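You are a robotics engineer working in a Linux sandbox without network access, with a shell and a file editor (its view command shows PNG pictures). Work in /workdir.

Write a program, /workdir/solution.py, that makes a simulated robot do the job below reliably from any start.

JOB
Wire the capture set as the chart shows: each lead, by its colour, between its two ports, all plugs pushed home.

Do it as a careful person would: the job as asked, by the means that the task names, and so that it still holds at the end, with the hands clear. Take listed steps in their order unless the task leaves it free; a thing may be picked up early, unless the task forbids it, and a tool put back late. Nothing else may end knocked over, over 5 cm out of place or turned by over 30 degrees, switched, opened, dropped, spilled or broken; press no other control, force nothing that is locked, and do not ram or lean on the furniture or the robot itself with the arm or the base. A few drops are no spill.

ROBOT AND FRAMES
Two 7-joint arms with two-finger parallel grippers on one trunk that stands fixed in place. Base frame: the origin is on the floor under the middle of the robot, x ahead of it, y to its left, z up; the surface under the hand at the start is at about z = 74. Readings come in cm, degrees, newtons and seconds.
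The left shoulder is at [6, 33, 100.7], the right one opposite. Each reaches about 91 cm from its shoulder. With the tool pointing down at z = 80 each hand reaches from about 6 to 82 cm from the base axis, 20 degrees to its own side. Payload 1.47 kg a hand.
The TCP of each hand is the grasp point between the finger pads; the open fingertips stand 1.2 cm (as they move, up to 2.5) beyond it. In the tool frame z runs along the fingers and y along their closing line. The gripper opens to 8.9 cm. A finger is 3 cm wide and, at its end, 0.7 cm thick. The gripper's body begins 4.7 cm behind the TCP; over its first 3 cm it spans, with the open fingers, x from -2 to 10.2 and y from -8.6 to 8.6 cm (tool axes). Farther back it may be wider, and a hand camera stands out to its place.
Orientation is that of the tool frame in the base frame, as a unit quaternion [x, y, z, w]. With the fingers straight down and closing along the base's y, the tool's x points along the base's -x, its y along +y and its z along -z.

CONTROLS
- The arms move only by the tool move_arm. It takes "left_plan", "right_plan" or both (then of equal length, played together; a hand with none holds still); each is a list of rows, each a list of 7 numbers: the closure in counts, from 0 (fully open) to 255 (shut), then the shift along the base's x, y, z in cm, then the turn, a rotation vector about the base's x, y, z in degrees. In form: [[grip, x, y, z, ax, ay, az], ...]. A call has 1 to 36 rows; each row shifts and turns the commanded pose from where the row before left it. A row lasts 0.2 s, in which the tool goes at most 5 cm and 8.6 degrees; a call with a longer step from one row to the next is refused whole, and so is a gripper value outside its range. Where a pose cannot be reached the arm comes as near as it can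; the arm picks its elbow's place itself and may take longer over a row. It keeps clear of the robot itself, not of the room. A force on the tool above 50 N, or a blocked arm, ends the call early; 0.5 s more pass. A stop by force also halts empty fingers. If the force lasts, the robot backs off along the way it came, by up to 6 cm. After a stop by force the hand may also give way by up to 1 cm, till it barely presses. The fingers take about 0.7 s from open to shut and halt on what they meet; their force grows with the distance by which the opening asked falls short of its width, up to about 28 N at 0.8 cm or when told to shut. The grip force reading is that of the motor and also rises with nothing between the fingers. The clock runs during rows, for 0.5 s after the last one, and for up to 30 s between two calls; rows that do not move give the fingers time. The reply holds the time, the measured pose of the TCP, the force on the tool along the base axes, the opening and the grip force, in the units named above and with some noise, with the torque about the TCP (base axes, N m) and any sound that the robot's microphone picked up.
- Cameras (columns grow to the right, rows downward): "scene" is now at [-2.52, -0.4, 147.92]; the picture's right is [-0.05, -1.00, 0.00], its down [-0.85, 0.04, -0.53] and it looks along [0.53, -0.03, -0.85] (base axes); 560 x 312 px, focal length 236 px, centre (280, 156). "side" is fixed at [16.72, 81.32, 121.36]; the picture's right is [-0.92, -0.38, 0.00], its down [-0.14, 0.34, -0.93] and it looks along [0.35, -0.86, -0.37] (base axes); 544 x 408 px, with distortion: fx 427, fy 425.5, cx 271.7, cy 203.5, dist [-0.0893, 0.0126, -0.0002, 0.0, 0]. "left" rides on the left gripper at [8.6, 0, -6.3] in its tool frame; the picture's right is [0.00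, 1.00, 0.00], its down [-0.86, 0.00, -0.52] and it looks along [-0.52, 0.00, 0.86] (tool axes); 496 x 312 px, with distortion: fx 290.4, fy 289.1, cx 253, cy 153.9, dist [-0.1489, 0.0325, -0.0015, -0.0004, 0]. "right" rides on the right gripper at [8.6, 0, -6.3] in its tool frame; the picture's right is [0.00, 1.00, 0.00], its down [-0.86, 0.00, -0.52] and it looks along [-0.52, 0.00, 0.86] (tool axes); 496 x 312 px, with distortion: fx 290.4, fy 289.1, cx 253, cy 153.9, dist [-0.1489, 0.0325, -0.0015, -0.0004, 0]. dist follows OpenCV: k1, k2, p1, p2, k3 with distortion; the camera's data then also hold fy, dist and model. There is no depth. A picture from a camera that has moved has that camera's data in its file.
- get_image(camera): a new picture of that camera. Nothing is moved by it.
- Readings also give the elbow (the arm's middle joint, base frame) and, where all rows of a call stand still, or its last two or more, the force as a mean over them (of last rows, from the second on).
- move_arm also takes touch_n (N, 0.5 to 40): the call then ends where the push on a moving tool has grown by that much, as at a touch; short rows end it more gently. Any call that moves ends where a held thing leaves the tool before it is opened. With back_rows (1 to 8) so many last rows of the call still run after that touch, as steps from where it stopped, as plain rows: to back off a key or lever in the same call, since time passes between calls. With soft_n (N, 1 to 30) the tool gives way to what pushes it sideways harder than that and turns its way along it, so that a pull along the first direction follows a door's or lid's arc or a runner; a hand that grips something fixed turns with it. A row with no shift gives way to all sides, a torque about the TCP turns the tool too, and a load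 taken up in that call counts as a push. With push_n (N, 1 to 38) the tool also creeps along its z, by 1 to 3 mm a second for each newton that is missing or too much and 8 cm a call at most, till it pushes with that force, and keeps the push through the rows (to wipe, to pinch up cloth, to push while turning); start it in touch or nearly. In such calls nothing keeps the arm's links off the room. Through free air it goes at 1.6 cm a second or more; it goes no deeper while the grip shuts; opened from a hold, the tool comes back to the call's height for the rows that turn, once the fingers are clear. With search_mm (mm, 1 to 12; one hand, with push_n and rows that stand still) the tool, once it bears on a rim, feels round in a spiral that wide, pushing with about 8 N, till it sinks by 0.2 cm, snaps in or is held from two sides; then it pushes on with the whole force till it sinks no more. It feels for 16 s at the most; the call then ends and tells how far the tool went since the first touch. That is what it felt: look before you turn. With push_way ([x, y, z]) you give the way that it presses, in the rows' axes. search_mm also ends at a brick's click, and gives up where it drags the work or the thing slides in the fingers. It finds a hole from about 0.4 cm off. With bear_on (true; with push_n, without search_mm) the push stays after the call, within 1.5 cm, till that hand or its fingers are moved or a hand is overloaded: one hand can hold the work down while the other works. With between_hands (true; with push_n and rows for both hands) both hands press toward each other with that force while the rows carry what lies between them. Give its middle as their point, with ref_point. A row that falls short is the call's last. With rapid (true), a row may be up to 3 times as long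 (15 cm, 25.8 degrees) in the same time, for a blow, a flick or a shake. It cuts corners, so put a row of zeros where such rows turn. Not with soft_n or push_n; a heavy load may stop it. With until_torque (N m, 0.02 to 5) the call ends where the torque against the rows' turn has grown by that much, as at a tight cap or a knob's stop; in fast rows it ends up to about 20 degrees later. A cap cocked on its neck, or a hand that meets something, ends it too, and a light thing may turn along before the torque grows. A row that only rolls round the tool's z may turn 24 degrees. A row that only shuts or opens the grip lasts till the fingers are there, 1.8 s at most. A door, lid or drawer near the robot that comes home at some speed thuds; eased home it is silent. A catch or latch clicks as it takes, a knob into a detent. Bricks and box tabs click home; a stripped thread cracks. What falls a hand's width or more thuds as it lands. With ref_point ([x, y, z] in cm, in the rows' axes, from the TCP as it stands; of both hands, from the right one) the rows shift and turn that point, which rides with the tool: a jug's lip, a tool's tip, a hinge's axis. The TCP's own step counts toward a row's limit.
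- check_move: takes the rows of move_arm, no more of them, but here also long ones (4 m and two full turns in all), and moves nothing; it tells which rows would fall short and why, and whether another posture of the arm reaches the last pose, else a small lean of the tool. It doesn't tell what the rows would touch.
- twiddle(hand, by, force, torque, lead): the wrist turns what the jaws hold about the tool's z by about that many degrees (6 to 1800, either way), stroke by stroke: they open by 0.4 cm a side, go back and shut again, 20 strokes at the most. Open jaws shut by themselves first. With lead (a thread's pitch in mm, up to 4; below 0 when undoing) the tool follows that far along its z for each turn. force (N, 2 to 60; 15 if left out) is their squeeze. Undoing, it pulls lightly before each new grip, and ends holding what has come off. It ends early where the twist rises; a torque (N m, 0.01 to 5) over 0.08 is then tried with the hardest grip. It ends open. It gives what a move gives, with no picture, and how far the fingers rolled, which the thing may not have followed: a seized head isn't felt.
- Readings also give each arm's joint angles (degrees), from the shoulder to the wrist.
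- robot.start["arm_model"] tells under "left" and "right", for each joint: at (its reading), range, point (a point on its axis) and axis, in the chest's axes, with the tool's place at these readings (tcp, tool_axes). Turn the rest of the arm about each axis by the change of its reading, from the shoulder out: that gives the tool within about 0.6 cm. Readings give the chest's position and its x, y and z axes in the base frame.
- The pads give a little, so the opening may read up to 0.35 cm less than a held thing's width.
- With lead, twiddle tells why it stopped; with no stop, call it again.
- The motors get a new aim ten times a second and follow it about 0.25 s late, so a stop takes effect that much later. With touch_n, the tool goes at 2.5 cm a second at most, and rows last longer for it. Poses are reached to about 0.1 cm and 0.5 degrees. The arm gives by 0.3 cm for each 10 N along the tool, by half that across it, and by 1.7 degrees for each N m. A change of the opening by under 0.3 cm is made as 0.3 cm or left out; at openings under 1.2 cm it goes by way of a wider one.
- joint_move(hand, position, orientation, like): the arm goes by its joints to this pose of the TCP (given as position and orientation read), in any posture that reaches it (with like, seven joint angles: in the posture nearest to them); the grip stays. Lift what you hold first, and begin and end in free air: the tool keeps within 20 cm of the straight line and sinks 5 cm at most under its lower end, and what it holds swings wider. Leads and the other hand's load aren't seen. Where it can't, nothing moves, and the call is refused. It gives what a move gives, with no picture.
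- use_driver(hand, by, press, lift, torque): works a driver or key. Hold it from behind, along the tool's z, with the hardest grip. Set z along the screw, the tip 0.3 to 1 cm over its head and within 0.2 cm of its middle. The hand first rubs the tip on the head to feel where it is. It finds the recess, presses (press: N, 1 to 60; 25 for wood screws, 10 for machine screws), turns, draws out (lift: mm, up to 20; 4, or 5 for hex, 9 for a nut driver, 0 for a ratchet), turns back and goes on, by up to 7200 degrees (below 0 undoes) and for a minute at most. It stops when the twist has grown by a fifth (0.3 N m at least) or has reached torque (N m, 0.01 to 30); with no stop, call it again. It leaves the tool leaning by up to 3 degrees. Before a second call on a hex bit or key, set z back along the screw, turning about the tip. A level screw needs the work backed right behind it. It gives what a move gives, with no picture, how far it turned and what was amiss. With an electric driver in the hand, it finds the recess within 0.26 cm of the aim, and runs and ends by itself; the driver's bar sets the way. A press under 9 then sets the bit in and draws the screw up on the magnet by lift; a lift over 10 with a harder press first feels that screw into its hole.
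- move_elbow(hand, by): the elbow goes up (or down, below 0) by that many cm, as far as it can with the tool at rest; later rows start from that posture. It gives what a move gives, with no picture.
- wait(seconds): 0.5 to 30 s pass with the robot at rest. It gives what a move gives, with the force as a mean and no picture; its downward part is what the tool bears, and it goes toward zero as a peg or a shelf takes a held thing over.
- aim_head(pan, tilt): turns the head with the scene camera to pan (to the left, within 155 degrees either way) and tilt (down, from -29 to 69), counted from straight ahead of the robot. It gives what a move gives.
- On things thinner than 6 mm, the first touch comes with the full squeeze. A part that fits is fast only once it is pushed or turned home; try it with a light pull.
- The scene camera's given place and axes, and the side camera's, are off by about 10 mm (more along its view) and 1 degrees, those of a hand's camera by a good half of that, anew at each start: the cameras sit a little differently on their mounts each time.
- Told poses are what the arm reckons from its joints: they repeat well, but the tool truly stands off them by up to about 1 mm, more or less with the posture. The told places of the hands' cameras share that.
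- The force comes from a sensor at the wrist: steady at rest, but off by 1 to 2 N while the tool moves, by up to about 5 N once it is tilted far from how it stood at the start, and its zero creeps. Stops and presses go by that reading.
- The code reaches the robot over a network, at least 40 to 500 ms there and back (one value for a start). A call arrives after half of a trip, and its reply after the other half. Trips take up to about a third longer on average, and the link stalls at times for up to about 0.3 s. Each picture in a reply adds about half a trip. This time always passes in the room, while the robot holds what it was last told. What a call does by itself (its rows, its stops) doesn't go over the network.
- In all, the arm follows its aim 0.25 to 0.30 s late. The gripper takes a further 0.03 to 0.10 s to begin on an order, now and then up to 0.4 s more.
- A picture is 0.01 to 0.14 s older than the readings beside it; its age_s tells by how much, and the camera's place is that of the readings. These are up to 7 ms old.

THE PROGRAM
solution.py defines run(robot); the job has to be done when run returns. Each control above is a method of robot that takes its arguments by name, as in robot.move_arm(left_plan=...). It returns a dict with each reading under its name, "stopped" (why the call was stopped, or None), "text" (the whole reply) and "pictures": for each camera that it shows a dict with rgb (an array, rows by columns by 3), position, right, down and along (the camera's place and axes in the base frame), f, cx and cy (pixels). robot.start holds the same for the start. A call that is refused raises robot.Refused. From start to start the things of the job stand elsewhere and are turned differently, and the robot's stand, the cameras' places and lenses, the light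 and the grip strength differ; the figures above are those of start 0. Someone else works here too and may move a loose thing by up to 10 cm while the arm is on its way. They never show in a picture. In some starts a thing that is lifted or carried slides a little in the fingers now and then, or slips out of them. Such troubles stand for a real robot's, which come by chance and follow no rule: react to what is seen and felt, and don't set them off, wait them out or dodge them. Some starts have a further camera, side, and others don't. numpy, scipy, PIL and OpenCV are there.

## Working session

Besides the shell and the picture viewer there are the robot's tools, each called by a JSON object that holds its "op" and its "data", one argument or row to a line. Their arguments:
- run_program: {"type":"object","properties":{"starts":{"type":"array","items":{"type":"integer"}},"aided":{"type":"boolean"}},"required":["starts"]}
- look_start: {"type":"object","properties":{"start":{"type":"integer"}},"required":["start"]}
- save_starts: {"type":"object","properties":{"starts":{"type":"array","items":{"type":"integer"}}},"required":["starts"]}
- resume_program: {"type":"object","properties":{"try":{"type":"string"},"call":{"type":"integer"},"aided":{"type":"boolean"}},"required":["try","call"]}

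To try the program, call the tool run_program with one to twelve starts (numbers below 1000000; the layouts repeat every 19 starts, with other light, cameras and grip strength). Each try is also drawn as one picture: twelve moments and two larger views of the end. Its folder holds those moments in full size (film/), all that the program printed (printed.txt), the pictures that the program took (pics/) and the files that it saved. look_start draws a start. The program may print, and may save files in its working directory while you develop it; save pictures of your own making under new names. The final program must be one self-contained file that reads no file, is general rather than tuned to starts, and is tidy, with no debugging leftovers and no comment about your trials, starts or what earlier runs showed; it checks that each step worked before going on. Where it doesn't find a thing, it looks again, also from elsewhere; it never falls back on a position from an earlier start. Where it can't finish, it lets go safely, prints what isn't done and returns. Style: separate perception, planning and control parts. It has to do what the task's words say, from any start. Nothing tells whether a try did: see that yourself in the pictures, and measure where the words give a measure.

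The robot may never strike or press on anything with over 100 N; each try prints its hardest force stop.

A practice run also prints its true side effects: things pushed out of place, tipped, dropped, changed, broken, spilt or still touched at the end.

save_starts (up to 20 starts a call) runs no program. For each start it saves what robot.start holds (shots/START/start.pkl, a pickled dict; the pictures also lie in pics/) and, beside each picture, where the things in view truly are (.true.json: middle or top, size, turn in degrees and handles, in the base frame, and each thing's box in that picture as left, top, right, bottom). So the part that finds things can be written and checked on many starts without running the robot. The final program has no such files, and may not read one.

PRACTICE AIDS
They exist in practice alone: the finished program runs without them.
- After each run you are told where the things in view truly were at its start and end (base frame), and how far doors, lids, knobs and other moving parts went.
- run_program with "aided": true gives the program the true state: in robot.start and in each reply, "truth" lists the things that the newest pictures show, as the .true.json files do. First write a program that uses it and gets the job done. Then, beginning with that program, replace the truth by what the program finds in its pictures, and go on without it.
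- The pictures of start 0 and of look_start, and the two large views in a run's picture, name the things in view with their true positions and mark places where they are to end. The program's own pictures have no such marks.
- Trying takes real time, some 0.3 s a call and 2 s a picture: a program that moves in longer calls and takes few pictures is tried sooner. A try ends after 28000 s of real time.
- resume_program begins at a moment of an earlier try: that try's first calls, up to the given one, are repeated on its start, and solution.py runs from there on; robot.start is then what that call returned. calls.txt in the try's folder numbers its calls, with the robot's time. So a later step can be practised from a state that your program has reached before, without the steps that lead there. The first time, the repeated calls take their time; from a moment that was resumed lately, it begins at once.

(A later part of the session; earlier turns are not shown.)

{"op": "run_program", "data": {
  "starts": [19,21,23,24,26,29,30,31,33,34,35,37],
  "aided": true
}}

```text
start 19: the program ran to its end; ended at 577 s after 312 calls; force stops 0; side effects: none; picture: runs/024_start19/film.png
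truly, at the start (base frame, cm): orange lead middle [36.4, 4.2, 74.3]; orange plug middle [47.9, 3.9, 74.5], turned -103.0 degrees; orange plug middle [46.8, -0.7, 74.5], turned -103.0 degrees; blue lead middle [32.0, -12.0, 74.3]; blue plug middle [43.1, -8.8, 74.6], turned -86.0 degrees; blue plug middle [43.4, -13.6, 74.6], turned -86.0 degrees; yellow lead middle [33.7, 20.9, 74.3]; yellow plug middle [45.0, 23.2, 74.6], turned -90.0 degrees; yellow plug middle [45.0, 18.5, 74.6], turned -90.0 degrees; green lead middle [43.9, 14.5, 74.5]; green plug middle [52.0, 21.9, 74.6], turned -103.0 degrees; green plug middle [51.0, 17.2, 74.6], turned -101.0 degrees; red scrap tray middle [45.0, -24.5, 75.0], turned -90.0 degrees; worn stick module middle [56.0, -25.0, 76.0], turned -90.0 degrees; pink parts holder middle [56.0, -25.0, 74.5], turned -90.0 degrees; lens brush middle [37.0, 34.0, 78.4], turned -90.0 degrees
truly, at the end (base frame, cm): orange lead middle [30.8, -23.5, 74.3]; orange plug middle [35.4, -35.0, 74.5], turned -169.0 degrees; orange plug middle [30.6, -33.8, 74.5], turned -157.0 degrees; blue lead middle [31.8, -12.5, 74.3]; blue plug middle [43.1, -8.8, 74.6], turned -86.0 degrees; blue plug middle [43.0, -13.6, 74.6], turned -80.0 degrees; yellow lead middle [43.1, 2.4, 75.7]; yellow plug middle [53.9, 9.1, 77.2], turned -90.0 degrees; yellow plug middle [53.9, -4.3, 77.2], turned -91.0 degrees; green lead middle [32.1, -1.6, 74.8]; green plug middle [38.7, -0.7, 75.2], turned -173.0 degrees; green plug middle [40.8, 4.2, 74.6], turned 159.0 degrees
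Setback: the fingers did not get the cable alone.
Setback: the fingers did not get the cable alone.
Setback: the fingers did not get the cable alone.
Setback: the fingers did not get the cable alone.
Setback: the fingers did not get the cable alone.
Setback: the fingers did not get the cable alone.
Not done: these leads are not wired: orange, blue, green.
end 576.6 312

start 21: the program ran to its end; ended at 1890 s after 1032 calls; force stops 0; side effects: none; picture: runs/024_start21/film.png
truly, at the start (base frame, cm): orange lead middle [26.6, -4.3, 74.3]; orange plug middle [37.8, -6.9, 74.5], turned -115.0 degrees; orange plug middle [35.7, -11.2, 74.5], turned -115.0 degrees; blue lead middle [30.4, -26.8, 74.3]; blue plug middle [39.3, -19.5, 74.6], turned -62.0 degrees; blue plug middle [41.5, -23.7, 74.6], turned -62.0 degrees; yellow lead middle [28.7, 12.7, 74.3]; yellow plug middle [38.4, 19.0, 74.6], turned -69.0 degrees; yellow plug middle [40.1, 14.5, 74.6], turned -69.0 degrees; green lead middle [35.0, -6.5, 74.4]; green plug middle [46.5, -8.7, 74.6], turned -112.0 degrees; green plug middle [44.7, -13.2, 74.6], turned -112.0 degrees; small spray bottle middle [39.0, 24.5, 79.3], turned -90.0 degrees; lens brush middle [32.0, 24.0, 78.4], turned -90.0 degrees; red scrap tray middle [40.0, -34.5, 75.0], turned -90.0 degrees; worn stick module middle [51.0, -35.0, 76.0], turned -90.0 degrees
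truly, at the end (base frame, cm): orange lead middle [38.0, 12.9, 75.6]; orange plug middle [48.9, 18.4, 77.2], turned -89.0 degrees; orange plug middle [48.9, 7.5, 77.2], turned -90.0 degrees; blue lead middle [38.0, 7.8, 76.2]; blue plug middle [48.9, 3.3, 77.2], turned 90.0 degrees; blue plug middle [48.9, 13.6, 77.2], turned 90.0 degrees; yellow lead middle [38.1, -7.5, 75.6]; yellow plug middle [48.9, -0.9, 77.2], turned -90.0 degrees; yellow plug middle [48.9, -14.2, 77.2], turned -91.0 degrees; green lead middle [38.8, -14.7, 75.9]; green plug middle [49.2, -5.1, 77.2], turned -91.0 degrees; green plug middle [49.2, -24.5, 77.2], turned -90.0 degrees
Setback: the fingers did not get the cable alone.
Setback: the green plug does not go into its port.
Setback: the green plug does not go into its port.
Setback: the green plug does not go into its port.
Setback: the green plug does not go into its port.
Setback: the green plug does not go into its port.
Setback: the fingers did not get the cable alone.
Setback: the fingers did not get the cable alone.
Setback: the green plug does not go into its port.
Setback: the green plug does not go into its port.
Setback: the green plug does not go into its port.
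Done: all plugs were seen home in their ports.
end 1890.2 1032

start 23: the program ran to its end; ended at 877 s after 540 calls; force stops 0; side effects: none; picture: runs/024_start23/film.png
truly, at the start (base frame, cm): orange lead middle [32.5, 10.8, 74.3]; orange plug middle [43.5, 7.4, 74.5], turned -119.0 degrees; orange plug middle [41.2, 3.2, 74.5], turned -119.0 degrees; blue lead middle [36.3, -2.4, 74.3]; blue plug middle [47.1, 1.6, 74.6], turned -82.0 degrees; blue plug middle [47.8, -3.1, 74.6], turned -82.0 degrees; yellow lead middle [24.2, 26.0, 74.3]; yellow plug middle [35.8, 26.6, 74.6], turned -99.0 degrees; yellow plug middle [35.0, 21.9, 74.6], turned -99.0 degrees; green lead middle [35.7, 18.4, 74.6]; green plug middle [47.0, 21.4, 74.6], turned -87.0 degrees; green plug middle [47.2, 16.6, 74.6], turned -87.0 degrees; small spray bottle middle [39.0, 39.5, 79.3], turned -90.0 degrees; lens brush middle [32.0, 39.0, 78.4], turned -90.0 degrees; red scrap tray middle [40.0, -19.5, 75.0], turned -90.0 degrees; worn stick module middle [51.0, -20.0, 76.0], turned -90.0 degrees
truly, at the end (base frame, cm): orange lead middle [38.2, 26.9, 75.5]; orange plug middle [48.9, 33.4, 77.2], turned -89.0 degrees; orange plug middle [48.9, 22.5, 77.2], turned -90.0 degrees; blue lead middle [37.9, 23.5, 75.9]; blue plug middle [48.9, 28.6, 77.2], turned -90.0 degrees; blue plug middle [48.9, 18.3, 77.2], turned -90.0 degrees; yellow lead middle [41.5, 12.7, 76.4]; yellow plug middle [48.9, 14.2, 77.2], turned -91.0 degrees; yellow plug middle [48.9, 0.7, 77.2], turned -91.0 degrees; green lead middle [38.8, 0.2, 75.8]; green plug middle [49.2, 9.9, 77.2], turned -90.0 degrees; green plug middle [49.1, -9.5, 77.2], turned -90.0 degrees
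Setback: the right hand did not get where it was sent: out of reach.
Setback: no hand can take the yellow lead there.
Done: all plugs were seen home in their ports.
end 877.1 540

start 24: the program ran to its end; ended at 562 s after 334 calls; force stops 1, the hardest at 50 N; side effects: none; picture: runs/024_start24/film.png
truly, at the start (base frame, cm): orange lead middle [30.1, 0.5, 74.3]; orange plug middle [38.2, 8.7, 74.5], turned -57.0 degrees; orange plug middle [40.8, 4.6, 74.5], turned -57.0 degrees; blue lead middle [30.1, -8.4, 74.3]; blue plug middle [41.6, -6.6, 74.6], turned -91.0 degrees; blue plug middle [41.2, -11.2, 74.6], turned -97.0 degrees; yellow lead middle [31.0, 34.9, 74.3]; yellow plug middle [42.5, 33.8, 74.6], turned -107.0 degrees; yellow plug middle [41.1, 29.2, 74.6], turned -107.0 degrees; green lead middle [34.4, 16.4, 74.3]; green plug middle [43.9, 23.3, 74.6], turned -66.0 degrees; green plug middle [45.9, 19.0, 74.6], turned -66.0 degrees; small spray bottle middle [39.0, 39.5, 79.3], turned -90.0 degrees; lens brush middle [32.0, 39.0, 78.4], turned -90.0 degrees; caddy middle [54.5, 52.2, 75.4], turned -90.0 degrees; worn stick module middle [51.0, -20.0, 76.0], turned -90.0 degrees
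truly, at the end (base frame, cm): orange lead middle [37.9, 28.0, 75.7]; orange plug middle [48.9, 33.4, 77.2], turned -90.0 degrees; orange plug middle [48.9, 22.5, 77.2], turned -90.0 degrees; blue lead middle [37.9, 23.6, 75.9]; blue plug middle [48.9, 28.6, 77.2], turned -90.0 degrees; blue plug middle [48.9, 18.3, 77.2], turned -90.0 degrees; yellow lead middle [22.2, 5.5, 76.1]; yellow plug middle [33.9, 4.9, 75.0], turned -97.0 degrees; yellow plug middle [31.8, 1.7, 75.2], turned -33.0 degrees; green lead middle [26.6, -23.1, 74.3]; green plug middle [31.9, -34.3, 74.6], turned -178.0 degrees; green plug middle [22.3, -34.7, 74.6], turned -177.0 degrees
Setback: the yellow plug is not where it was seen.
Setback: the yellow plug is not where it was seen.
Setback: the yellow plug is not where it was seen.
Setback: the yellow plug is not where it was seen.
Setback: the yellow plug is not where it was seen.
Setback: the yellow plug is not where it was seen.
Not done: these leads are not wired: yellow, green.
end 561.7 334

start 26: the program ran to its end; ended at 245 s after 113 calls; force stops 0; side effects: none; picture: runs/024_start26/film.png
truly, at the start (base frame, cm): orange lead middle [43.9, 3.7, 74.3]; orange plug middle [54.4, 8.4, 74.5], turned -78.0 degrees; orange plug middle [55.4, 3.7, 74.5], turned -78.0 degrees; blue lead middle [42.5, -6.6, 74.3]; blue plug middle [53.8, -4.5, 74.6], turned -92.0 degrees; blue plug middle [53.7, -9.3, 74.6], turned -92.0 degrees; yellow lead middle [33.3, 18.8, 74.3]; yellow plug middle [44.3, 22.2, 74.6], turned -85.0 degrees; yellow plug middle [44.7, 17.5, 74.6], turned -85.0 degrees; green lead middle [43.0, 20.3, 74.8]; green plug middle [54.1, 23.3, 74.6], turned -86.0 degrees; green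 plug middle [54.5, 18.5, 74.6], turned -86.0 degrees; lens brush middle [42.0, 39.0, 78.4], turned -90.0 degrees; small spray bottle middle [49.0, 39.5, 79.3], turned -90.0 degrees; duster middle [41.4, 54.3, 76.1], its own corners [[33.3, 59.2, 74.3], [40.1, 53.7, 74.1], [37.3, 49.5, 76.2], [49.2, 65.3, 74.1]], 28% lying open; red scrap tray middle [50.0, -19.5, 75.0], turned -90.0 degrees
truly, at the end (base frame, cm): orange lead middle [43.9, 3.7, 74.3]; orange plug middle [54.4, 8.4, 74.5], turned -78.0 degrees; orange plug middle [55.4, 3.7, 74.5], turned -78.0 degrees; blue lead middle [42.5, -6.6, 74.3]; blue plug middle [53.8, -4.5, 74.6], turned -92.0 degrees; blue plug middle [53.7, -9.3, 74.6], turned -92.0 degrees; yellow lead middle [33.3, 18.8, 74.3]; yellow plug middle [44.3, 22.2, 74.6], turned -85.0 degrees; yellow plug middle [44.7, 17.5, 74.6], turned -85.0 degrees; green lead middle [43.0, 20.3, 74.8]; green plug middle [54.1, 23.3, 74.6], turned -86.0 degrees; green plug middle [54.5, 18.5, 74.6], turned -86.0 degrees
Setback: no hand can take the green lead there.
Setback: no hand can take the green lead there.
Setback: no hand can take the green lead there.
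Setback: no hand can take the green lead there.
Setback: no hand can take the green lead there.
Setback: no hand can take the green lead there.
Not done: these leads are not wired: orange, blue, yellow, green.
end 244.9 113

start 29: the program ran to its end; ended at 1636 s after 997 calls; force stops 0; side effects: none; picture: runs/024_start29/film.png
truly, at the start (base frame, cm): orange lead middle [24.1, -1.2, 74.3]; orange plug middle [35.1, 2.2, 74.5], turned -85.0 degrees; orange plug middle [35.5, -2.6, 74.5], turned -85.0 degrees; blue lead middle [27.3, -24.3, 74.3]; blue plug middle [36.8, -17.8, 74.6], turned -68.0 degrees; blue plug middle [38.6, -22.2, 74.6], turned -67.0 degrees; yellow lead middle [32.9, 19.9, 74.3]; yellow plug middle [44.6, 18.5, 74.6], turned -114.0 degrees; yellow plug middle [42.6, 14.1, 74.6], turned -114.0 degrees; green lead middle [36.0, -0.4, 74.5]; green plug middle [47.7, -0.9, 74.6], turned -106.0 degrees; green plug middle [46.4, -5.5, 74.6], turned -106.0 degrees; worn stick module middle [51.0, -35.0, 76.0], turned -90.0 degrees; small spray bottle middle [39.0, 24.5, 79.3], turned -90.0 degrees; pink parts holder middle [51.0, -35.0, 74.5], turned -90.0 degrees; direction disc middle [46.6, -45.2, 77.7], turned -90.0 degrees
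truly, at the end (base frame, cm): orange lead middle [38.0, 12.9, 75.6]; orange plug middle [48.9, 18.4, 77.2], turned -89.0 degrees; orange plug middle [48.9, 7.5, 77.1], turned -90.0 degrees; blue lead middle [26.4, -51.5, 76.0]; blue plug middle [26.6, -39.7, 77.1], turned -94.0 degrees; blue plug middle [26.6, -40.8, 75.1], turned -94.0 degrees; yellow lead middle [38.2, -8.2, 75.6]; yellow plug middle [48.9, -0.9, 77.2], turned -90.0 degrees; yellow plug middle [48.9, -14.3, 77.2], turned -90.0 degrees; green lead middle [38.9, -15.0, 75.5]; green plug middle [49.2, -5.1, 77.2], turned -89.0 degrees; green plug middle [49.2, -24.5, 77.2], turned -90.0 degrees
Setback: the fingers did not get the cable alone.
Setback: the fingers did not get the cable alone.
Setback: the fingers met something beside the plug.
Setback: the fingers met something beside the plug.
Setback: the fingers met something beside the plug.
Setback: no loose lead is to be seen.
Setback: no loose lead is to be seen.
Setback: no loose lead is to be seen.
Setback: no loose lead is to be seen.
Setback: no loose lead is to be seen.
Setback: no loose lead is to be seen.
Not done: these leads are not wired: blue.
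end 1635.6 997

start 30: the program ran to its end; ended at 703 s after 420 calls; force stops 0; side effects: none; picture: runs/024_start30/film.png
truly, at the start (base frame, cm): orange lead middle [37.5, -7.5, 74.3]; orange plug middle [48.8, -9.6, 74.5], turned -113.0 degrees; orange plug middle [46.9, -14.0, 74.5], turned -113.0 degrees; blue lead middle [43.1, -28.2, 74.3]; blue plug middle [54.6, -27.1, 74.6], turned -96.0 degrees; blue plug middle [54.0, -31.8, 74.6], turned -96.0 degrees; yellow lead middle [34.6, 3.2, 74.3]; yellow plug middle [45.2, 7.8, 74.6], turned -79.0 degrees; yellow plug middle [46.1, 3.1, 74.6], turned -79.0 degrees; green lead middle [51.0, -9.8, 74.7]; green plug middle [55.1, -12.8, 74.6], turned -82.0 degrees; green plug middle [55.8, -17.6, 74.6], turned -82.0 degrees; lens brush middle [42.0, 19.0, 78.4], turned -90.0 degrees; small spray bottle middle [49.0, 19.5, 79.3], turned -90.0 degrees; red scrap tray middle [50.0, -39.5, 75.0], turned -90.0 degrees; worn stick module middle [61.0, -40.0, 76.0], turned -90.0 degrees
truly, at the end (base frame, cm): orange lead middle [47.9, 8.0, 75.9]; orange plug middle [58.9, 13.4, 77.2], turned -90.0 degrees; orange plug middle [58.9, 2.5, 77.2], turned -90.0 degrees; blue lead middle [47.9, 3.7, 75.7]; blue plug middle [58.9, 8.6, 77.2], turned -90.0 degrees; blue plug middle [58.9, -1.7, 77.2], turned -91.0 degrees; yellow lead middle [48.1, -12.5, 75.7]; yellow plug middle [58.9, -5.9, 77.2], turned -90.0 degrees; yellow plug middle [58.9, -19.3, 77.2], turned -90.0 degrees; green lead middle [50.0, -18.4, 76.3]; green plug middle [59.2, -10.1, 77.2], turned -90.0 degrees; green plug middle [59.2, -29.5, 77.2], turned -90.0 degrees
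Setback: no hand can take the green lead there.
Done: all plugs were seen home in their ports.
end 703.2 420

start 31: the program ran to its end; ended at 969 s after 480 calls; force stops 0; side effects: none; picture: runs/024_start31/film.png
truly, at the start (base frame, cm): orange lead middle [34.1, -1.6, 74.4]; orange plug middle [43.0, 4.1, 74.5], turned -77.0 degrees; orange plug middle [46.2, 0.6, 74.5], turned -74.0 degrees; blue lead middle [33.5, -6.9, 74.4]; blue plug middle [44.7, -10.2, 74.6], turned -122.0 degrees; blue plug middle [42.2, -14.4, 74.6], turned -117.0 degrees; yellow lead middle [33.3, 17.3, 74.3]; yellow plug middle [43.7, 22.7, 74.6], turned -71.0 degrees; yellow plug middle [44.5, 18.5, 74.6], turned -74.0 degrees; green lead middle [32.6, 11.7, 74.4]; green plug middle [44.2, 11.2, 74.6], turned -102.0 degrees; green plug middle [43.7, 8.3, 74.6], turned -97.0 degrees; caddy middle [54.5, 47.2, 75.4], turned -90.0 degrees; small spray bottle middle [39.0, 34.5, 79.3], turned -90.0 degrees; worn stick module middle [51.0, -25.0, 76.0], turned -90.0 degrees; red scrap tray middle [40.0, -24.5, 75.0], turned -90.0 degrees
truly, at the end (base frame, cm): orange lead middle [38.0, 23.1, 75.7]; orange plug middle [48.9, 28.4, 77.2], turned -90.0 degrees; orange plug middle [48.9, 17.5, 77.2], turned -91.0 degrees; blue lead middle [38.0, 19.0, 75.8]; blue plug middle [48.9, 23.6, 77.2], turned -90.0 degrees; blue plug middle [48.9, 13.3, 77.2], turned -90.0 degrees; yellow lead middle [38.1, 2.4, 75.7]; yellow plug middle [48.9, 9.1, 77.2], turned -90.0 degrees; yellow plug middle [48.9, -4.3, 77.2], turned -90.0 degrees; green lead middle [38.8, -4.9, 75.7]; green plug middle [49.1, 4.9, 77.2], turned -89.0 degrees; green plug middle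 [49.2, -14.5, 77.2], turned -90.0 degrees
Done: all plugs were seen home in their ports.
end 969.0 480

start 33: the program ran to its end; ended at 903 s after 499 calls; force stops 0; side effects: none; picture: runs/024_start33/film.png
truly, at the start (base frame, cm): orange lead middle [31.2, -7.7, 74.4]; orange plug middle [42.7, -3.6, 74.5], turned -84.0 degrees; orange plug middle [41.9, -8.7, 74.6], turned -76.0 degrees; blue lead middle [32.3, -11.0, 74.3]; blue plug middle [43.4, -14.3, 74.6], turned -117.0 degrees; blue plug middle [40.9, -18.7, 74.6], turned -122.0 degrees; yellow lead middle [30.7, 13.2, 74.3]; yellow plug middle [39.3, 20.9, 74.6], turned -60.0 degrees; yellow plug middle [41.7, 16.7, 74.6], turned -60.0 degrees; green lead middle [37.5, 11.7, 75.0]; green plug middle [47.8, 16.0, 74.6], turned -114.0 degrees; green plug middle [45.8, 11.7, 74.6], turned -114.0 degrees; small spray bottle middle [39.0, 29.5, 79.3], turned -90.0 degrees; lens brush middle [32.0, 29.0, 78.4], turned -90.0 degrees; red scrap tray middle [40.0, -29.5, 75.0], turned -90.0 degrees; caddy middle [54.5, 42.2, 75.4], turned -90.0 degrees
truly, at the end (base frame, cm): orange lead middle [38.0, 18.0, 75.8]; orange plug middle [48.9, 23.4, 77.2], turned -90.0 degrees; orange plug middle [48.9, 12.5, 77.2], turned -90.0 degrees; blue lead middle [37.9, 13.6, 75.9]; blue plug middle [48.9, 18.6, 77.2], turned -90.0 degrees; blue plug middle [48.9, 8.3, 77.2], turned -90.0 degrees; yellow lead middle [38.1, -2.5, 75.6]; yellow plug middle [48.9, 4.1, 77.2], turned -90.0 degrees; yellow plug middle [48.9, -9.3, 77.2], turned -90.0 degrees; green lead middle [42.6, -10.5, 75.8]; green plug middle [49.2, -19.5, 77.2], turned -90.0 degrees; green plug middle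 [49.2, -0.1, 77.2], turned -90.0 degrees
Setback: the fingers did not get the cable alone.
Setback: the right hand did not get where it was sent: stopped in row 27 (right hand): the held thing left the tool; the commanded pose is now the measured one.
Done: all plugs were seen home in their ports.
end 902.5 499

start 34: the program ran to its end; ended at 1079 s after 540 calls; force stops 0; side effects: none; picture: runs/024_start34/film.png
truly, at the start (base frame, cm): orange lead middle [36.5, -2.6, 74.4]; orange plug middle [46.6, 2.9, 74.5], turned -75.0 degrees; orange plug middle [48.0, -1.8, 74.6], turned -74.0 degrees; blue lead middle [38.4, -7.4, 74.3]; blue plug middle [48.7, -12.6, 74.6], turned -129.0 degrees; blue plug middle [45.7, -16.3, 74.6], turned -129.0 degrees; yellow lead middle [36.3, 15.3, 74.3]; yellow plug middle [45.1, 22.8, 74.6], turned -62.0 degrees; yellow plug middle [47.3, 18.6, 74.6], turned -62.0 degrees; green lead middle [41.2, 5.4, 74.7]; green plug middle [52.5, 7.2, 74.6], turned -88.0 degrees; green plug middle [52.6, 2.4, 74.6], turned -88.0 degrees; small spray bottle middle [44.0, 34.5, 79.3], turned -90.0 degrees; lens brush middle [37.0, 34.0, 78.4], turned -90.0 degrees; caddy middle [59.5, 47.2, 75.4], turned -90.0 degrees; wiring chart middle [83.5, 16.8, 92.8], turned -85.0 degrees
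truly, at the end (base frame, cm): orange lead middle [43.0, 22.9, 75.5]; orange plug middle [53.9, 28.4, 77.2], turned -89.0 degrees; orange plug middle [53.9, 17.5, 77.1], turned -90.0 degrees; blue lead middle [42.9, 18.5, 75.8]; blue plug middle [53.9, 23.6, 77.3], turned -90.0 degrees; blue plug middle [53.9, 13.3, 77.2], turned -90.0 degrees; yellow lead middle [43.1, 2.4, 75.8]; yellow plug middle [53.8, 9.1, 77.3], turned -90.0 degrees; yellow plug middle [53.9, -4.3, 77.2], turned -91.0 degrees; green lead middle [44.0, -4.4, 76.1]; green plug middle [54.2, 4.9, 77.2], turned -90.0 degrees; green plug middle [54.2, -14.5, 77.2], turned -91.0 degrees
Setback: the yellow plug does not go into its port.
Done: all plugs were seen home in their ports.
end 1078.6 540

start 35: the program ran to its end; ended at 1173 s after 699 calls; force stops 0; side effects: none; picture: runs/024_start35/film.png
truly, at the start (base frame, cm): orange lead middle [41.5, -3.5, 74.3]; orange plug middle [52.5, -0.1, 74.5], turned -85.0 degrees; orange plug middle [52.9, -4.9, 74.5], turned -85.0 degrees; blue lead middle [39.2, -13.8, 74.3]; blue plug middle [49.7, -9.0, 74.6], turned -78.0 degrees; blue plug middle [50.8, -13.7, 74.6], turned -78.0 degrees; yellow lead middle [41.7, 11.2, 74.8]; yellow plug middle [49.7, 19.3, 74.6], turned -58.0 degrees; yellow plug middle [52.3, 15.3, 74.6], turned -58.0 degrees; green lead middle [34.3, 12.9, 74.3]; green plug middle [45.9, 10.6, 74.6], turned -113.0 degrees; green plug middle [44.0, 6.2, 74.6], turned -113.0 degrees; lens brush middle [37.0, 29.0, 78.4], turned -90.0 degrees; small spray bottle middle [44.0, 29.5, 79.3], turned -90.0 degrees; red scrap tray middle [45.0, -29.5, 75.0], turned -90.0 degrees; worn stick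 module middle [56.0, -30.0, 76.0], turned -90.0 degrees
truly, at the end (base frame, cm): orange lead middle [43.0, 18.0, 75.7]; orange plug middle [53.9, 23.4, 77.2], turned -90.0 degrees; orange plug middle [53.9, 12.5, 77.2], turned -90.0 degrees; blue lead middle [42.9, 13.5, 75.8]; blue plug middle [53.9, 18.6, 77.2], turned -90.0 degrees; blue plug middle [53.9, 8.3, 77.2], turned -90.0 degrees; yellow lead middle [43.1, -2.8, 76.0]; yellow plug middle [53.9, 4.1, 77.2], turned -89.0 degrees; yellow plug middle [53.9, -9.3, 77.2], turned -91.0 degrees; green lead middle [43.8, -9.7, 76.0]; green plug middle [54.2, -0.1, 77.2], turned -90.0 degrees; green plug middle [54.2, -19.5, 77.2], turned -90.0 degrees
Setback: the green plug does not go into its port.
Setback: the green plug does not go into its port.
Setback: the green plug does not go into its port.
Setback: the green plug does not go into its port.
Setback: the green plug does not go into its port.
Done: all plugs were seen home in their ports.
end 1173.1 699

start 37: the program ran to its end; ended at 1100 s after 545 calls; force stops 0; side effects: none; picture: runs/024_start37/film.png
truly, at the start (base frame, cm): orange lead middle [45.1, 8.8, 74.8]; orange plug middle [55.8, 5.0, 74.5], turned -122.0 degrees; orange plug middle [53.3, 0.9, 74.5], turned -122.0 degrees; blue lead middle [34.8, -4.4, 74.3]; blue plug middle [46.4, -4.8, 74.6], turned -104.0 degrees; blue plug middle [45.2, -9.5, 74.6], turned -104.0 degrees; yellow lead middle [40.2, 16.0, 74.4]; yellow plug middle [48.9, 23.7, 74.6], turned -62.0 degrees; yellow plug middle [51.2, 19.5, 74.6], turned -62.0 degrees; green lead middle [39.2, 12.2, 74.4]; green plug middle [50.7, 13.4, 74.6], turned -95.0 degrees; green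 plug middle [50.8, 10.0, 74.6], turned -90.0 degrees; lens brush middle [42.0, 34.0, 78.4], turned -90.0 degrees; red scrap tray middle [50.0, -24.5, 75.0], turned -90.0 degrees; small spray bottle middle [49.0, 34.5, 79.3], turned -90.0 degrees; worn stick module middle [61.0, -25.0, 76.0], turned -90.0 degrees
truly, at the end (base frame, cm): orange lead middle [46.6, 19.5, 74.9]; orange plug middle [57.3, 18.1, 74.5], turned 68.0 degrees; orange plug middle [54.8, 12.5, 77.6], turned 48.0 degrees; blue lead middle [47.9, 18.7, 75.4]; blue plug middle [58.9, 23.6, 77.2], turned -90.0 degrees; blue plug middle [58.9, 13.3, 77.1], turned -90.0 degrees; yellow lead middle [37.5, -28.4, 74.3]; yellow plug middle [40.8, -39.1, 74.6], turned 174.0 degrees; yellow plug middle [35.6, -40.1, 74.6], turned -173.0 degrees; green lead middle [48.9, -4.8, 75.6]; green plug middle [59.2, 4.9, 77.2], turned -90.0 degrees; green plug middle [59.2, -14.5, 77.2], turned -90.0 degrees
Setback: the lead is not where it was seen.
Setback: the orange plug is not where it was seen.
Setback: the orange plug is not where it was seen.
Setback: the orange plug is not where it was seen.
Setback: the orange plug is not where it was seen.
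Setback: the left hand did not get where it was sent: stopped in row 11 (left hand): the held thing left the tool; the commanded pose is now the measured one.
Setback: there is no steady place to take the cable.
Setback: there is no steady place to take the cable.
Not done: these leads are not wired: orange, yellow.
end 1100.0 545
```

```bash
cd /workdir; for s in 19 24 26; do echo "--- $s"; grep -E "==|!!|STOP|REFUSED|search|Trace|Error|cross|HEARD|survey|pinch|gap|down|\(\(" runs/024_start$s/notes.txt | grep -v "HEARD snap" | cut -c1-4,12-190 | head -70; done
```

```text
--- 19
  60 survey o:[[46, 0, -12], [47, 4, -12]] b:[[43, -9, 6], [43, -13, 6]] y:[[45, 19, 0], [45, 23, 0]] g:[[51, 18, -6], [52, 22, -6]]
  63 cross ('green', 'yellow') set()
  63 16.97 4376 ((0, 17), (2, 6), (3, 14), (2, -2), (3, 6), (0, 14), (0, -2), (1, 14), (1, -2), (3, 4), (3, -2))
  63 == CARRY orange -> [ 31.52 -17.53] -90 
  68 pinch right [30.28  6.94 74.22] 31.30 2.20 1.75 0.48 -75.51
  71 down [0.02 0.05 0.08]
  73 gap 0.32
  84 survey o:[[30, -34, -66], [35, -35, -78]] b:[[43, -9, 6], [43, -14, 6]] y:[[45, 23, 0], [45, 19, 6]] g:[[51, 18, -6], [52, 22, -6]]
  84 16.64 2953 ((2, 7), (3, 15), (2, -2), (3, 7), (0, 16), (0, -2), (1, 15), (1, -2), (3, 5), (3, -2))
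  84 == CARRY yellow -> [27.02  1.47] 0.0 
  87 pinch right [26.49 20.96 74.22] -101.95 2.20 0.25 -0.09 0.59
  91 down [-0.    0.01  0.09]
  93 gap 0.32
 104 survey o:[[35, -35, -90], [30, -34, -78]] b:[[43, -9, 0], [44, -14, 0]] y:[[44, 6, 0], [44, -3, 6]] g:[[51, 18, -6], [52, 22, -6]]
 104 15.93 1995 ((3, 15), (2, -2), (3, 6), (0, 16), (0, -2), (1, 15), (1, -2), (3, 5), (3, -2))
 104 == CARRY green -> [27.02 17.47] 0.0 
 108 pinch left [46.51 20.3  74.22] 257.27 2.20 13.25 5.01 -99.37
 112 down [-0.02 -0.02  0.11]
 114 gap 0.29
 126 survey o:[[35, -35, -90], [30, -34, -78]] b:[[43, -9, 6], [43, -14, 0]] y:[[44, 6, 0], [44, -3, 6]] g:[[32, 13, -6], [36, 20, 12]]
 126 7.83 1898 ((2, -2), (3, 6), (0, 16), (0, -2), (1, 15), (1, -2), (3, 5), (3, -2))
 126 == PLUG yellow [44.4 -2.7] 6 -> -4.3
 135 gap 2.12
 156 survey o:[[35, -35, -78], [30, -34, -66]] b:[[43, -9, 6], [43, -14, 6]] y:[[55, -5, -6], [45, 7, 36]] g:[[32, 14, -6], [36, 21, 12]]
 156 == PLUG yellow [44.9  6.9] 36 -> 9.1
 165 gap 2.09
 186 survey o:[[35, -35, -78], [30, -34, -66]] b:[[43, -14, 6], [43, -9, 6]] g:[[32, 14, -12], [36, 21, 12]]
 186 7.80 1418 ((2, 7), (0, 16), (0, -2), (1, 15), (1, -2), (2, 5), (2, -2))
 186 == CARRY green -> [27.02  1.47] 0.0 
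 190 pinch right [26.   29.76 74.22] 14.03 2.20 2.75 0.93 34.43
 194 down [-0.05  0.02  0.11]
 196 gap 0.32
 207 survey o:[[35, -35, -90], [30, -34, -78]] b:[[43, -14, 6], [43, -9, 6]] g:[[41, 3, 66], [39, -1, 96]]
 207 6.43 624 ((0, 16), (0, -2), (1, 15), (2, 5), (2, -2), (1, -2))
 207 == CARRY orange -> [27.02 19.47] 0.0 
 215 pinch left [ 30.46 -16.42  74.22] 342.75 2.20 0.00 3.77 96.87
 218 down [-0.02  0.08  0.46]
 220 gap 0.00
 220 !! Setback: the fingers did not get the cable alone.
 228 survey o:[[35, -35, -78], [30, -33, -66]] b:[[43, -9, 6], [43, -14, 6]] g:[[41, 4, 72], [39, -1, 96]]
 228 8.17 1350 ((0, 16), (0, -2), (1, 15), (1, -2), (2, 5), (2, -2))
 228 == CARRY orange -> [27.02 19.47] 0.0 
 235 pinch left [ 30.23 -16.3   74.22] 166.36 2.20 0.00 3.81 90.89
 238 down [0.03 0.04 0.47]
 240 gap 0.00
 240 !! Setback: the fingers did not get the cable alone.
 248 survey o:[[35, -35, -78], [30, -34, -66]] b:[[43, -9, 6], [43, -14, 6]] g:[[41, 4, 66], [39, -1, 96]]
 248 8.37 715 ((0, 16), (0, -2), (1, 15), (1, -2), (2, 5), (2, -2))
 248 == CARRY orange -> [27.02 19.47] 0.0 
 255 pinch left [ 30.22 -16.3   74.22] 166.29 2.20 0.00 3.82 90.76
 258 down [ 0.04 -0.03  0.46]
 260 gap 0.00
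 260 !! Setback: the fingers did not get the cable alone.
 268 survey o:[[30, -34, -66], [35, -35, -78]] b:[[43, -9, 6], [43, -14, 6]] g:[[41, 4, 72], [39, -1, 96]]
 268 9.77 1354 ((0, 16), (0, -2), (1, 15), (1, -2), (2, 5), (2, -2))
 268 == CARRY orange -> [27.02 19.47] 0.0 
 271 pinch left [ 30.16 -16.28  74.22] 167.58 2.20 0.00 3.83 89.88
 274 down [ 0.01 -0.02  0.48]
 276 gap 0.00
 276 !! Setback: the fingers did not get the cable alone.
 284 survey o:[[35, -35, -78], [30, -34, -66]] b:[[43, -9, 6], [43, -14, 6]] g:[[41, 4, 66], [39, -1, 96]]
 284 10.02 739 ((0, 16), (0, -2), (1, 15), (1, -2), (2, 5), (2, -2))
 284 == CARRY orange -> [27.02 19.47] 0.0 
 287 pinch left [ 30.23 -16.31  74.22] 166.81 2.20 0.00 3.82 90.89
 290 down [ 0.05 -0.01  0.48]
 292 gap 0.00
 292 !! Setback: the fingers did not get the cable alone.
 300 survey o:[[30, -34, -66], [35, -35, -78]] b:[[43, -9, 6], [43, -14, 6]] g:[[40, 4, 72], [39, -1, 96]]
 300 11.35 1357 ((0, 16), (0, -2), (1, 15), (2, 5), (2, -2), (1, -2))
 300 == CARRY orange -> [27.02 19.47] 0.0 
--- 24
  60 survey o:[[38, 9, 36], [41, 5, 36]] b:[[41, -11, -6], [41, -7, 0]] y:[[41, 30, -18], [43, 34, -12]] g:[[44, 23, 24], [46, 19, 30]]
  60 11.26 2128 ((3, 17), (0, 14), (2, 6), (0, -2), (2, -2), (1, 10), (1, -2), (3, 5), (3, -2))
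  60 == CARRY green -> [ 26.6  -16.57] -90 
  64 pinch right [27.64 13.7  74.27] 109.22 2.20 0.00 -0.14 250.56
  67 down [-0.    0.09  0.05]
  69 gap 0.32
  80 survey o:[[38, 9, 36], [40, 5, 36]] b:[[41, -6, 0], [41, -11, -6]] y:[[41, 30, -18], [43, 34, -12]] g:[[22, -34, -90], [32, -34, -90]]
  80 10.26 1661 ((0, 14), (2, 6), (0, -2), (2, -2), (1, 10), (1, -2), (3, 5), (3, -2))
  80 == CARRY orange -> [22.1  20.43] 0.0 
  83 pinch right [23.94 -3.3  74.27] -72.32 2.20 0.75 0.12 -41.02
  87 down [0.09 0.04 0.06]
  89 gap 0.28
 100 survey o:[[39, 16, 6], [40, 26, 6]] b:[[41, -7, 0], [41, -11, -6]] y:[[41, 30, -12], [42, 34, -12]] g:[[22, -34, -90], [32, -34, -90]]
 100 7.56 739 ((2, 5), (0, -2), (2, -2), (1, 9), (1, -2), (3, 4), (3, -2))
 100 == CARRY yellow -> [22.1   4.43] 0.0 
 104 pinch left [31.83 31.97 74.27] 163.20 1.40 10.75 4.08 15.99
 108 down [0.05 0.   0.1 ]
 110 gap 0.28
 121 survey o:[[39, 17, 12], [40, 26, 12]] b:[[41, -11, -6], [41, -7, 0]] y:[[32, 2, -30], [34, 5, -6]] g:[[22, -34, -90], [32, -34, -90]]
 121 7.16 225 ((0, -2), (1, 11), (1, -2), (2, -2), (3, 5), (3, -2))
 121 == PLUG orange [40.1 26. ] 12 -> 33.4
 130 gap 1.72
 150 survey o:[[40, 17, -48], [50, 35, 0]] b:[[42, -7, 0], [41, -12, -12]] y:[[34, 5, -6], [32, 1, -30]] g:[[22, -34, -90], [32, -34, -90]]
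 150 == PLUG orange [39.9 16.5] -48 -> 22.5
 159 gap 1.68
 179 survey b:[[42, -7, 0], [41, -12, -12]] y:[[34, 5, -12], [32, 1, -30]] g:[[22, -34, -90], [32, -34, -90]]
 179 6.86 90 ((0, 11), (0, -2), (1, -2), (2, 5), (2, -2))
 179 == CARRY blue -> [22.1  14.43] 0.0 
 183 pinch right [22.81 -8.43 74.27] -92.89 2.20 0.00 -0.16 1.22
 186 down [0.02 0.02 0.07]
 188 gap 0.28
 199 survey b:[[40, 10, 0], [40, 19, 0]] y:[[31, 2, -30], [34, 5, -6]] g:[[22, -34, -90], [32, -34, -90]]
 199 5.31 28 ((0, -2), (1, -2), (2, 4), (2, -2))
 199 == PLUG blue [39.6 18.6] 0 -> 28.6
 209 gap 2.12
 230 survey b:[[40, 10, -48], [50, 30, 0]] y:[[34, 5, -12], [32, 2, -30]] g:[[22, -34, -90], [32, -34, -90]]
 230 == PLUG blue [40.4 10.4] -48 -> 18.3
 239 gap 2.12
 260 survey y:[[34, 5, -6], [32, 1, -30]] g:[[22, -34, -90], [32, -34, -90]]
 260 5.01 18 ((0, -2), (1, 5), (1, -2))
 260 == PLUG yellow [33.7  4.6] -6 -> 14.1
 266 !! Setback: the yellow plug is not where it was seen.
 273 survey y:[[32, 2, -30], [34, 5, 0]] g:[[22, -34, -90], [32, -34, -90]]
 273 6.15 19 ((0, -2), (1, 5), (1, -2))
 273 == PLUG yellow [33.8  5. ] 0 -> 14.1
 279 !! Setback: the yellow plug is not where it was seen.
 286 survey y:[[32, 2, -30], [34, 5, -6]] g:[[22, -34, -90], [32, -34, -90]]
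 286 6.70 19 ((0, -2), (1, 5), (1, -2))
 286 == PLUG yellow [33.7  4.9] -6 -> 14.1
 292 !! Setback: the yellow plug is not where it was seen.
 299 survey y:[[32, 2, -30], [34, 5, -6]] g:[[22, -34, -90], [32, -34, -90]]
 299 7.41 19 ((0, -2), (1, 5), (1, -2))
 299 == PLUG yellow [33.73  4.93] -6 -> 14.1
 305 !! Setback: the yellow plug is not where it was seen.
 312 survey y:[[32, 2, -30], [34, 5, -6]] g:[[22, -34, -90], [32, -34, -90]]
 312 8.29 19 ((0, -2), (1, 5), (1, -2))
 312 == PLUG yellow [33.73  4.93] -6 -> 14.1
 318 !! Setback: the yellow plug is not where it was seen.
 325 survey y:[[32, 2, -36], [34, 5, -6]] g:[[22, -34, -90], [32, -34, -90]]
 325 9.12 18 ((0, -2), (1, 5), (1, -2))
 325 == PLUG yellow [33.73  4.93] -6 -> 14.1
 331 !! Setback: the yellow plug is not where it was seen.
 334 !! Not done: these leads are not wired: yellow, green.
--- 26
  56 survey o:[[55, 3, 12], [54, 8, 12]] b:[[54, -5, 0], [53, -10, 0]] y:[[44, 22, 6], [44, 17, 6]] g:[[54, 23, 6], [54, 18, 6]]
  60 cross ('green', 'yellow') {('green', 'yellow')}
  60 9.77 3053 ((3, 20), (2, 11), (0, 18), (2, -2), (0, 16), (0, -2), (1, 15), (3, 5), (1, -2), (3, -2))
  60 == CARRY green -> [ 36.45 -12.5 ] -90 
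  60 !! Setback: no hand can take the green lead there.
  66 survey o:[[55, 3, 12], [54, 8, 12]] b:[[54, -5, 0], [53, -10, 0]] y:[[44, 22, 6], [44, 17, 12]] g:[[54, 23, 6], [54, 18, 6]]
  70 cross ('green', 'yellow') {('green', 'yellow')}
  70 10.59 3133 ((3, 20), (2, 11), (0, 18), (2, -2), (0, 16), (0, -2), (1, 15), (3, 5), (1, -2), (3, -2))
  70 == CARRY green -> [ 36.45 -12.5 ] -90 
  70 !! Setback: no hand can take the green lead there.
  76 survey o:[[55, 3, 12], [54, 8, 12]] b:[[54, -5, 0], [54, -10, -6]] y:[[44, 22, 12], [44, 17, 12]] g:[[54, 18, 6], [54, 23, 6]]
  80 cross ('green', 'yellow') {('green', 'yellow')}
  80 11.37 3080 ((3, 20), (2, 11), (0, 18), (2, -2), (0, 16), (0, -2), (1, 15), (3, 5), (1, -2), (3, -2))
  80 == CARRY green -> [ 36.45 -12.5 ] -90 
  80 !! Setback: no hand can take the green lead there.
  86 survey o:[[55, 3, 12], [54, 8, 12]] b:[[54, -5, 0], [53, -10, 0]] y:[[44, 22, 6], [44, 17, 6]] g:[[54, 23, 6], [54, 18, 6]]
  90 cross ('green', 'yellow') {('green', 'yellow')}
  90 12.29 3135 ((3, 20), (2, 11), (0, 18), (2, -2), (0, 16), (0, -2), (1, 15), (3, 5), (1, -2), (3, -2))
  90 == CARRY green -> [ 36.45 -12.5 ] -90 
  90 !! Setback: no hand can take the green lead there.
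  96 survey o:[[55, 3, 12], [54, 8, 12]] b:[[54, -5, 0], [53, -10, 0]] y:[[44, 22, 6], [44, 17, 12]] g:[[54, 23, 6], [54, 18, 6]]
 100 cross ('green', 'yellow') {('green', 'yellow')}
 100 12.99 3113 ((3, 20), (2, 11), (0, 18), (2, -2), (0, 16), (0, -2), (1, 15), (3, 5), (1, -2), (3, -2))
 100 == CARRY green -> [ 36.45 -12.5 ] -90 
 100 !! Setback: no hand can take the green lead there.
 106 survey o:[[55, 3, 12], [54, 8, 12]] b:[[54, -5, 0], [54, -10, -6]] y:[[44, 22, 12], [44, 17, 6]] g:[[54, 23, 6], [54, 18, 6]]
 110 cross ('green', 'yellow') {('green', 'yellow')}
 110 13.76 3084 ((3, 20), (2, 11), (0, 18), (2, -2), (0, 16), (0, -2), (1, 15), (3, 5), (1, -2), (3, -2))
 110 == CARRY green -> [ 36.45 -12.5 ] -90 
 110 !! Setback: no hand can take the green lead there.
 113 !! Not done: these leads are not wired: orange, blue, yellow, green.
```

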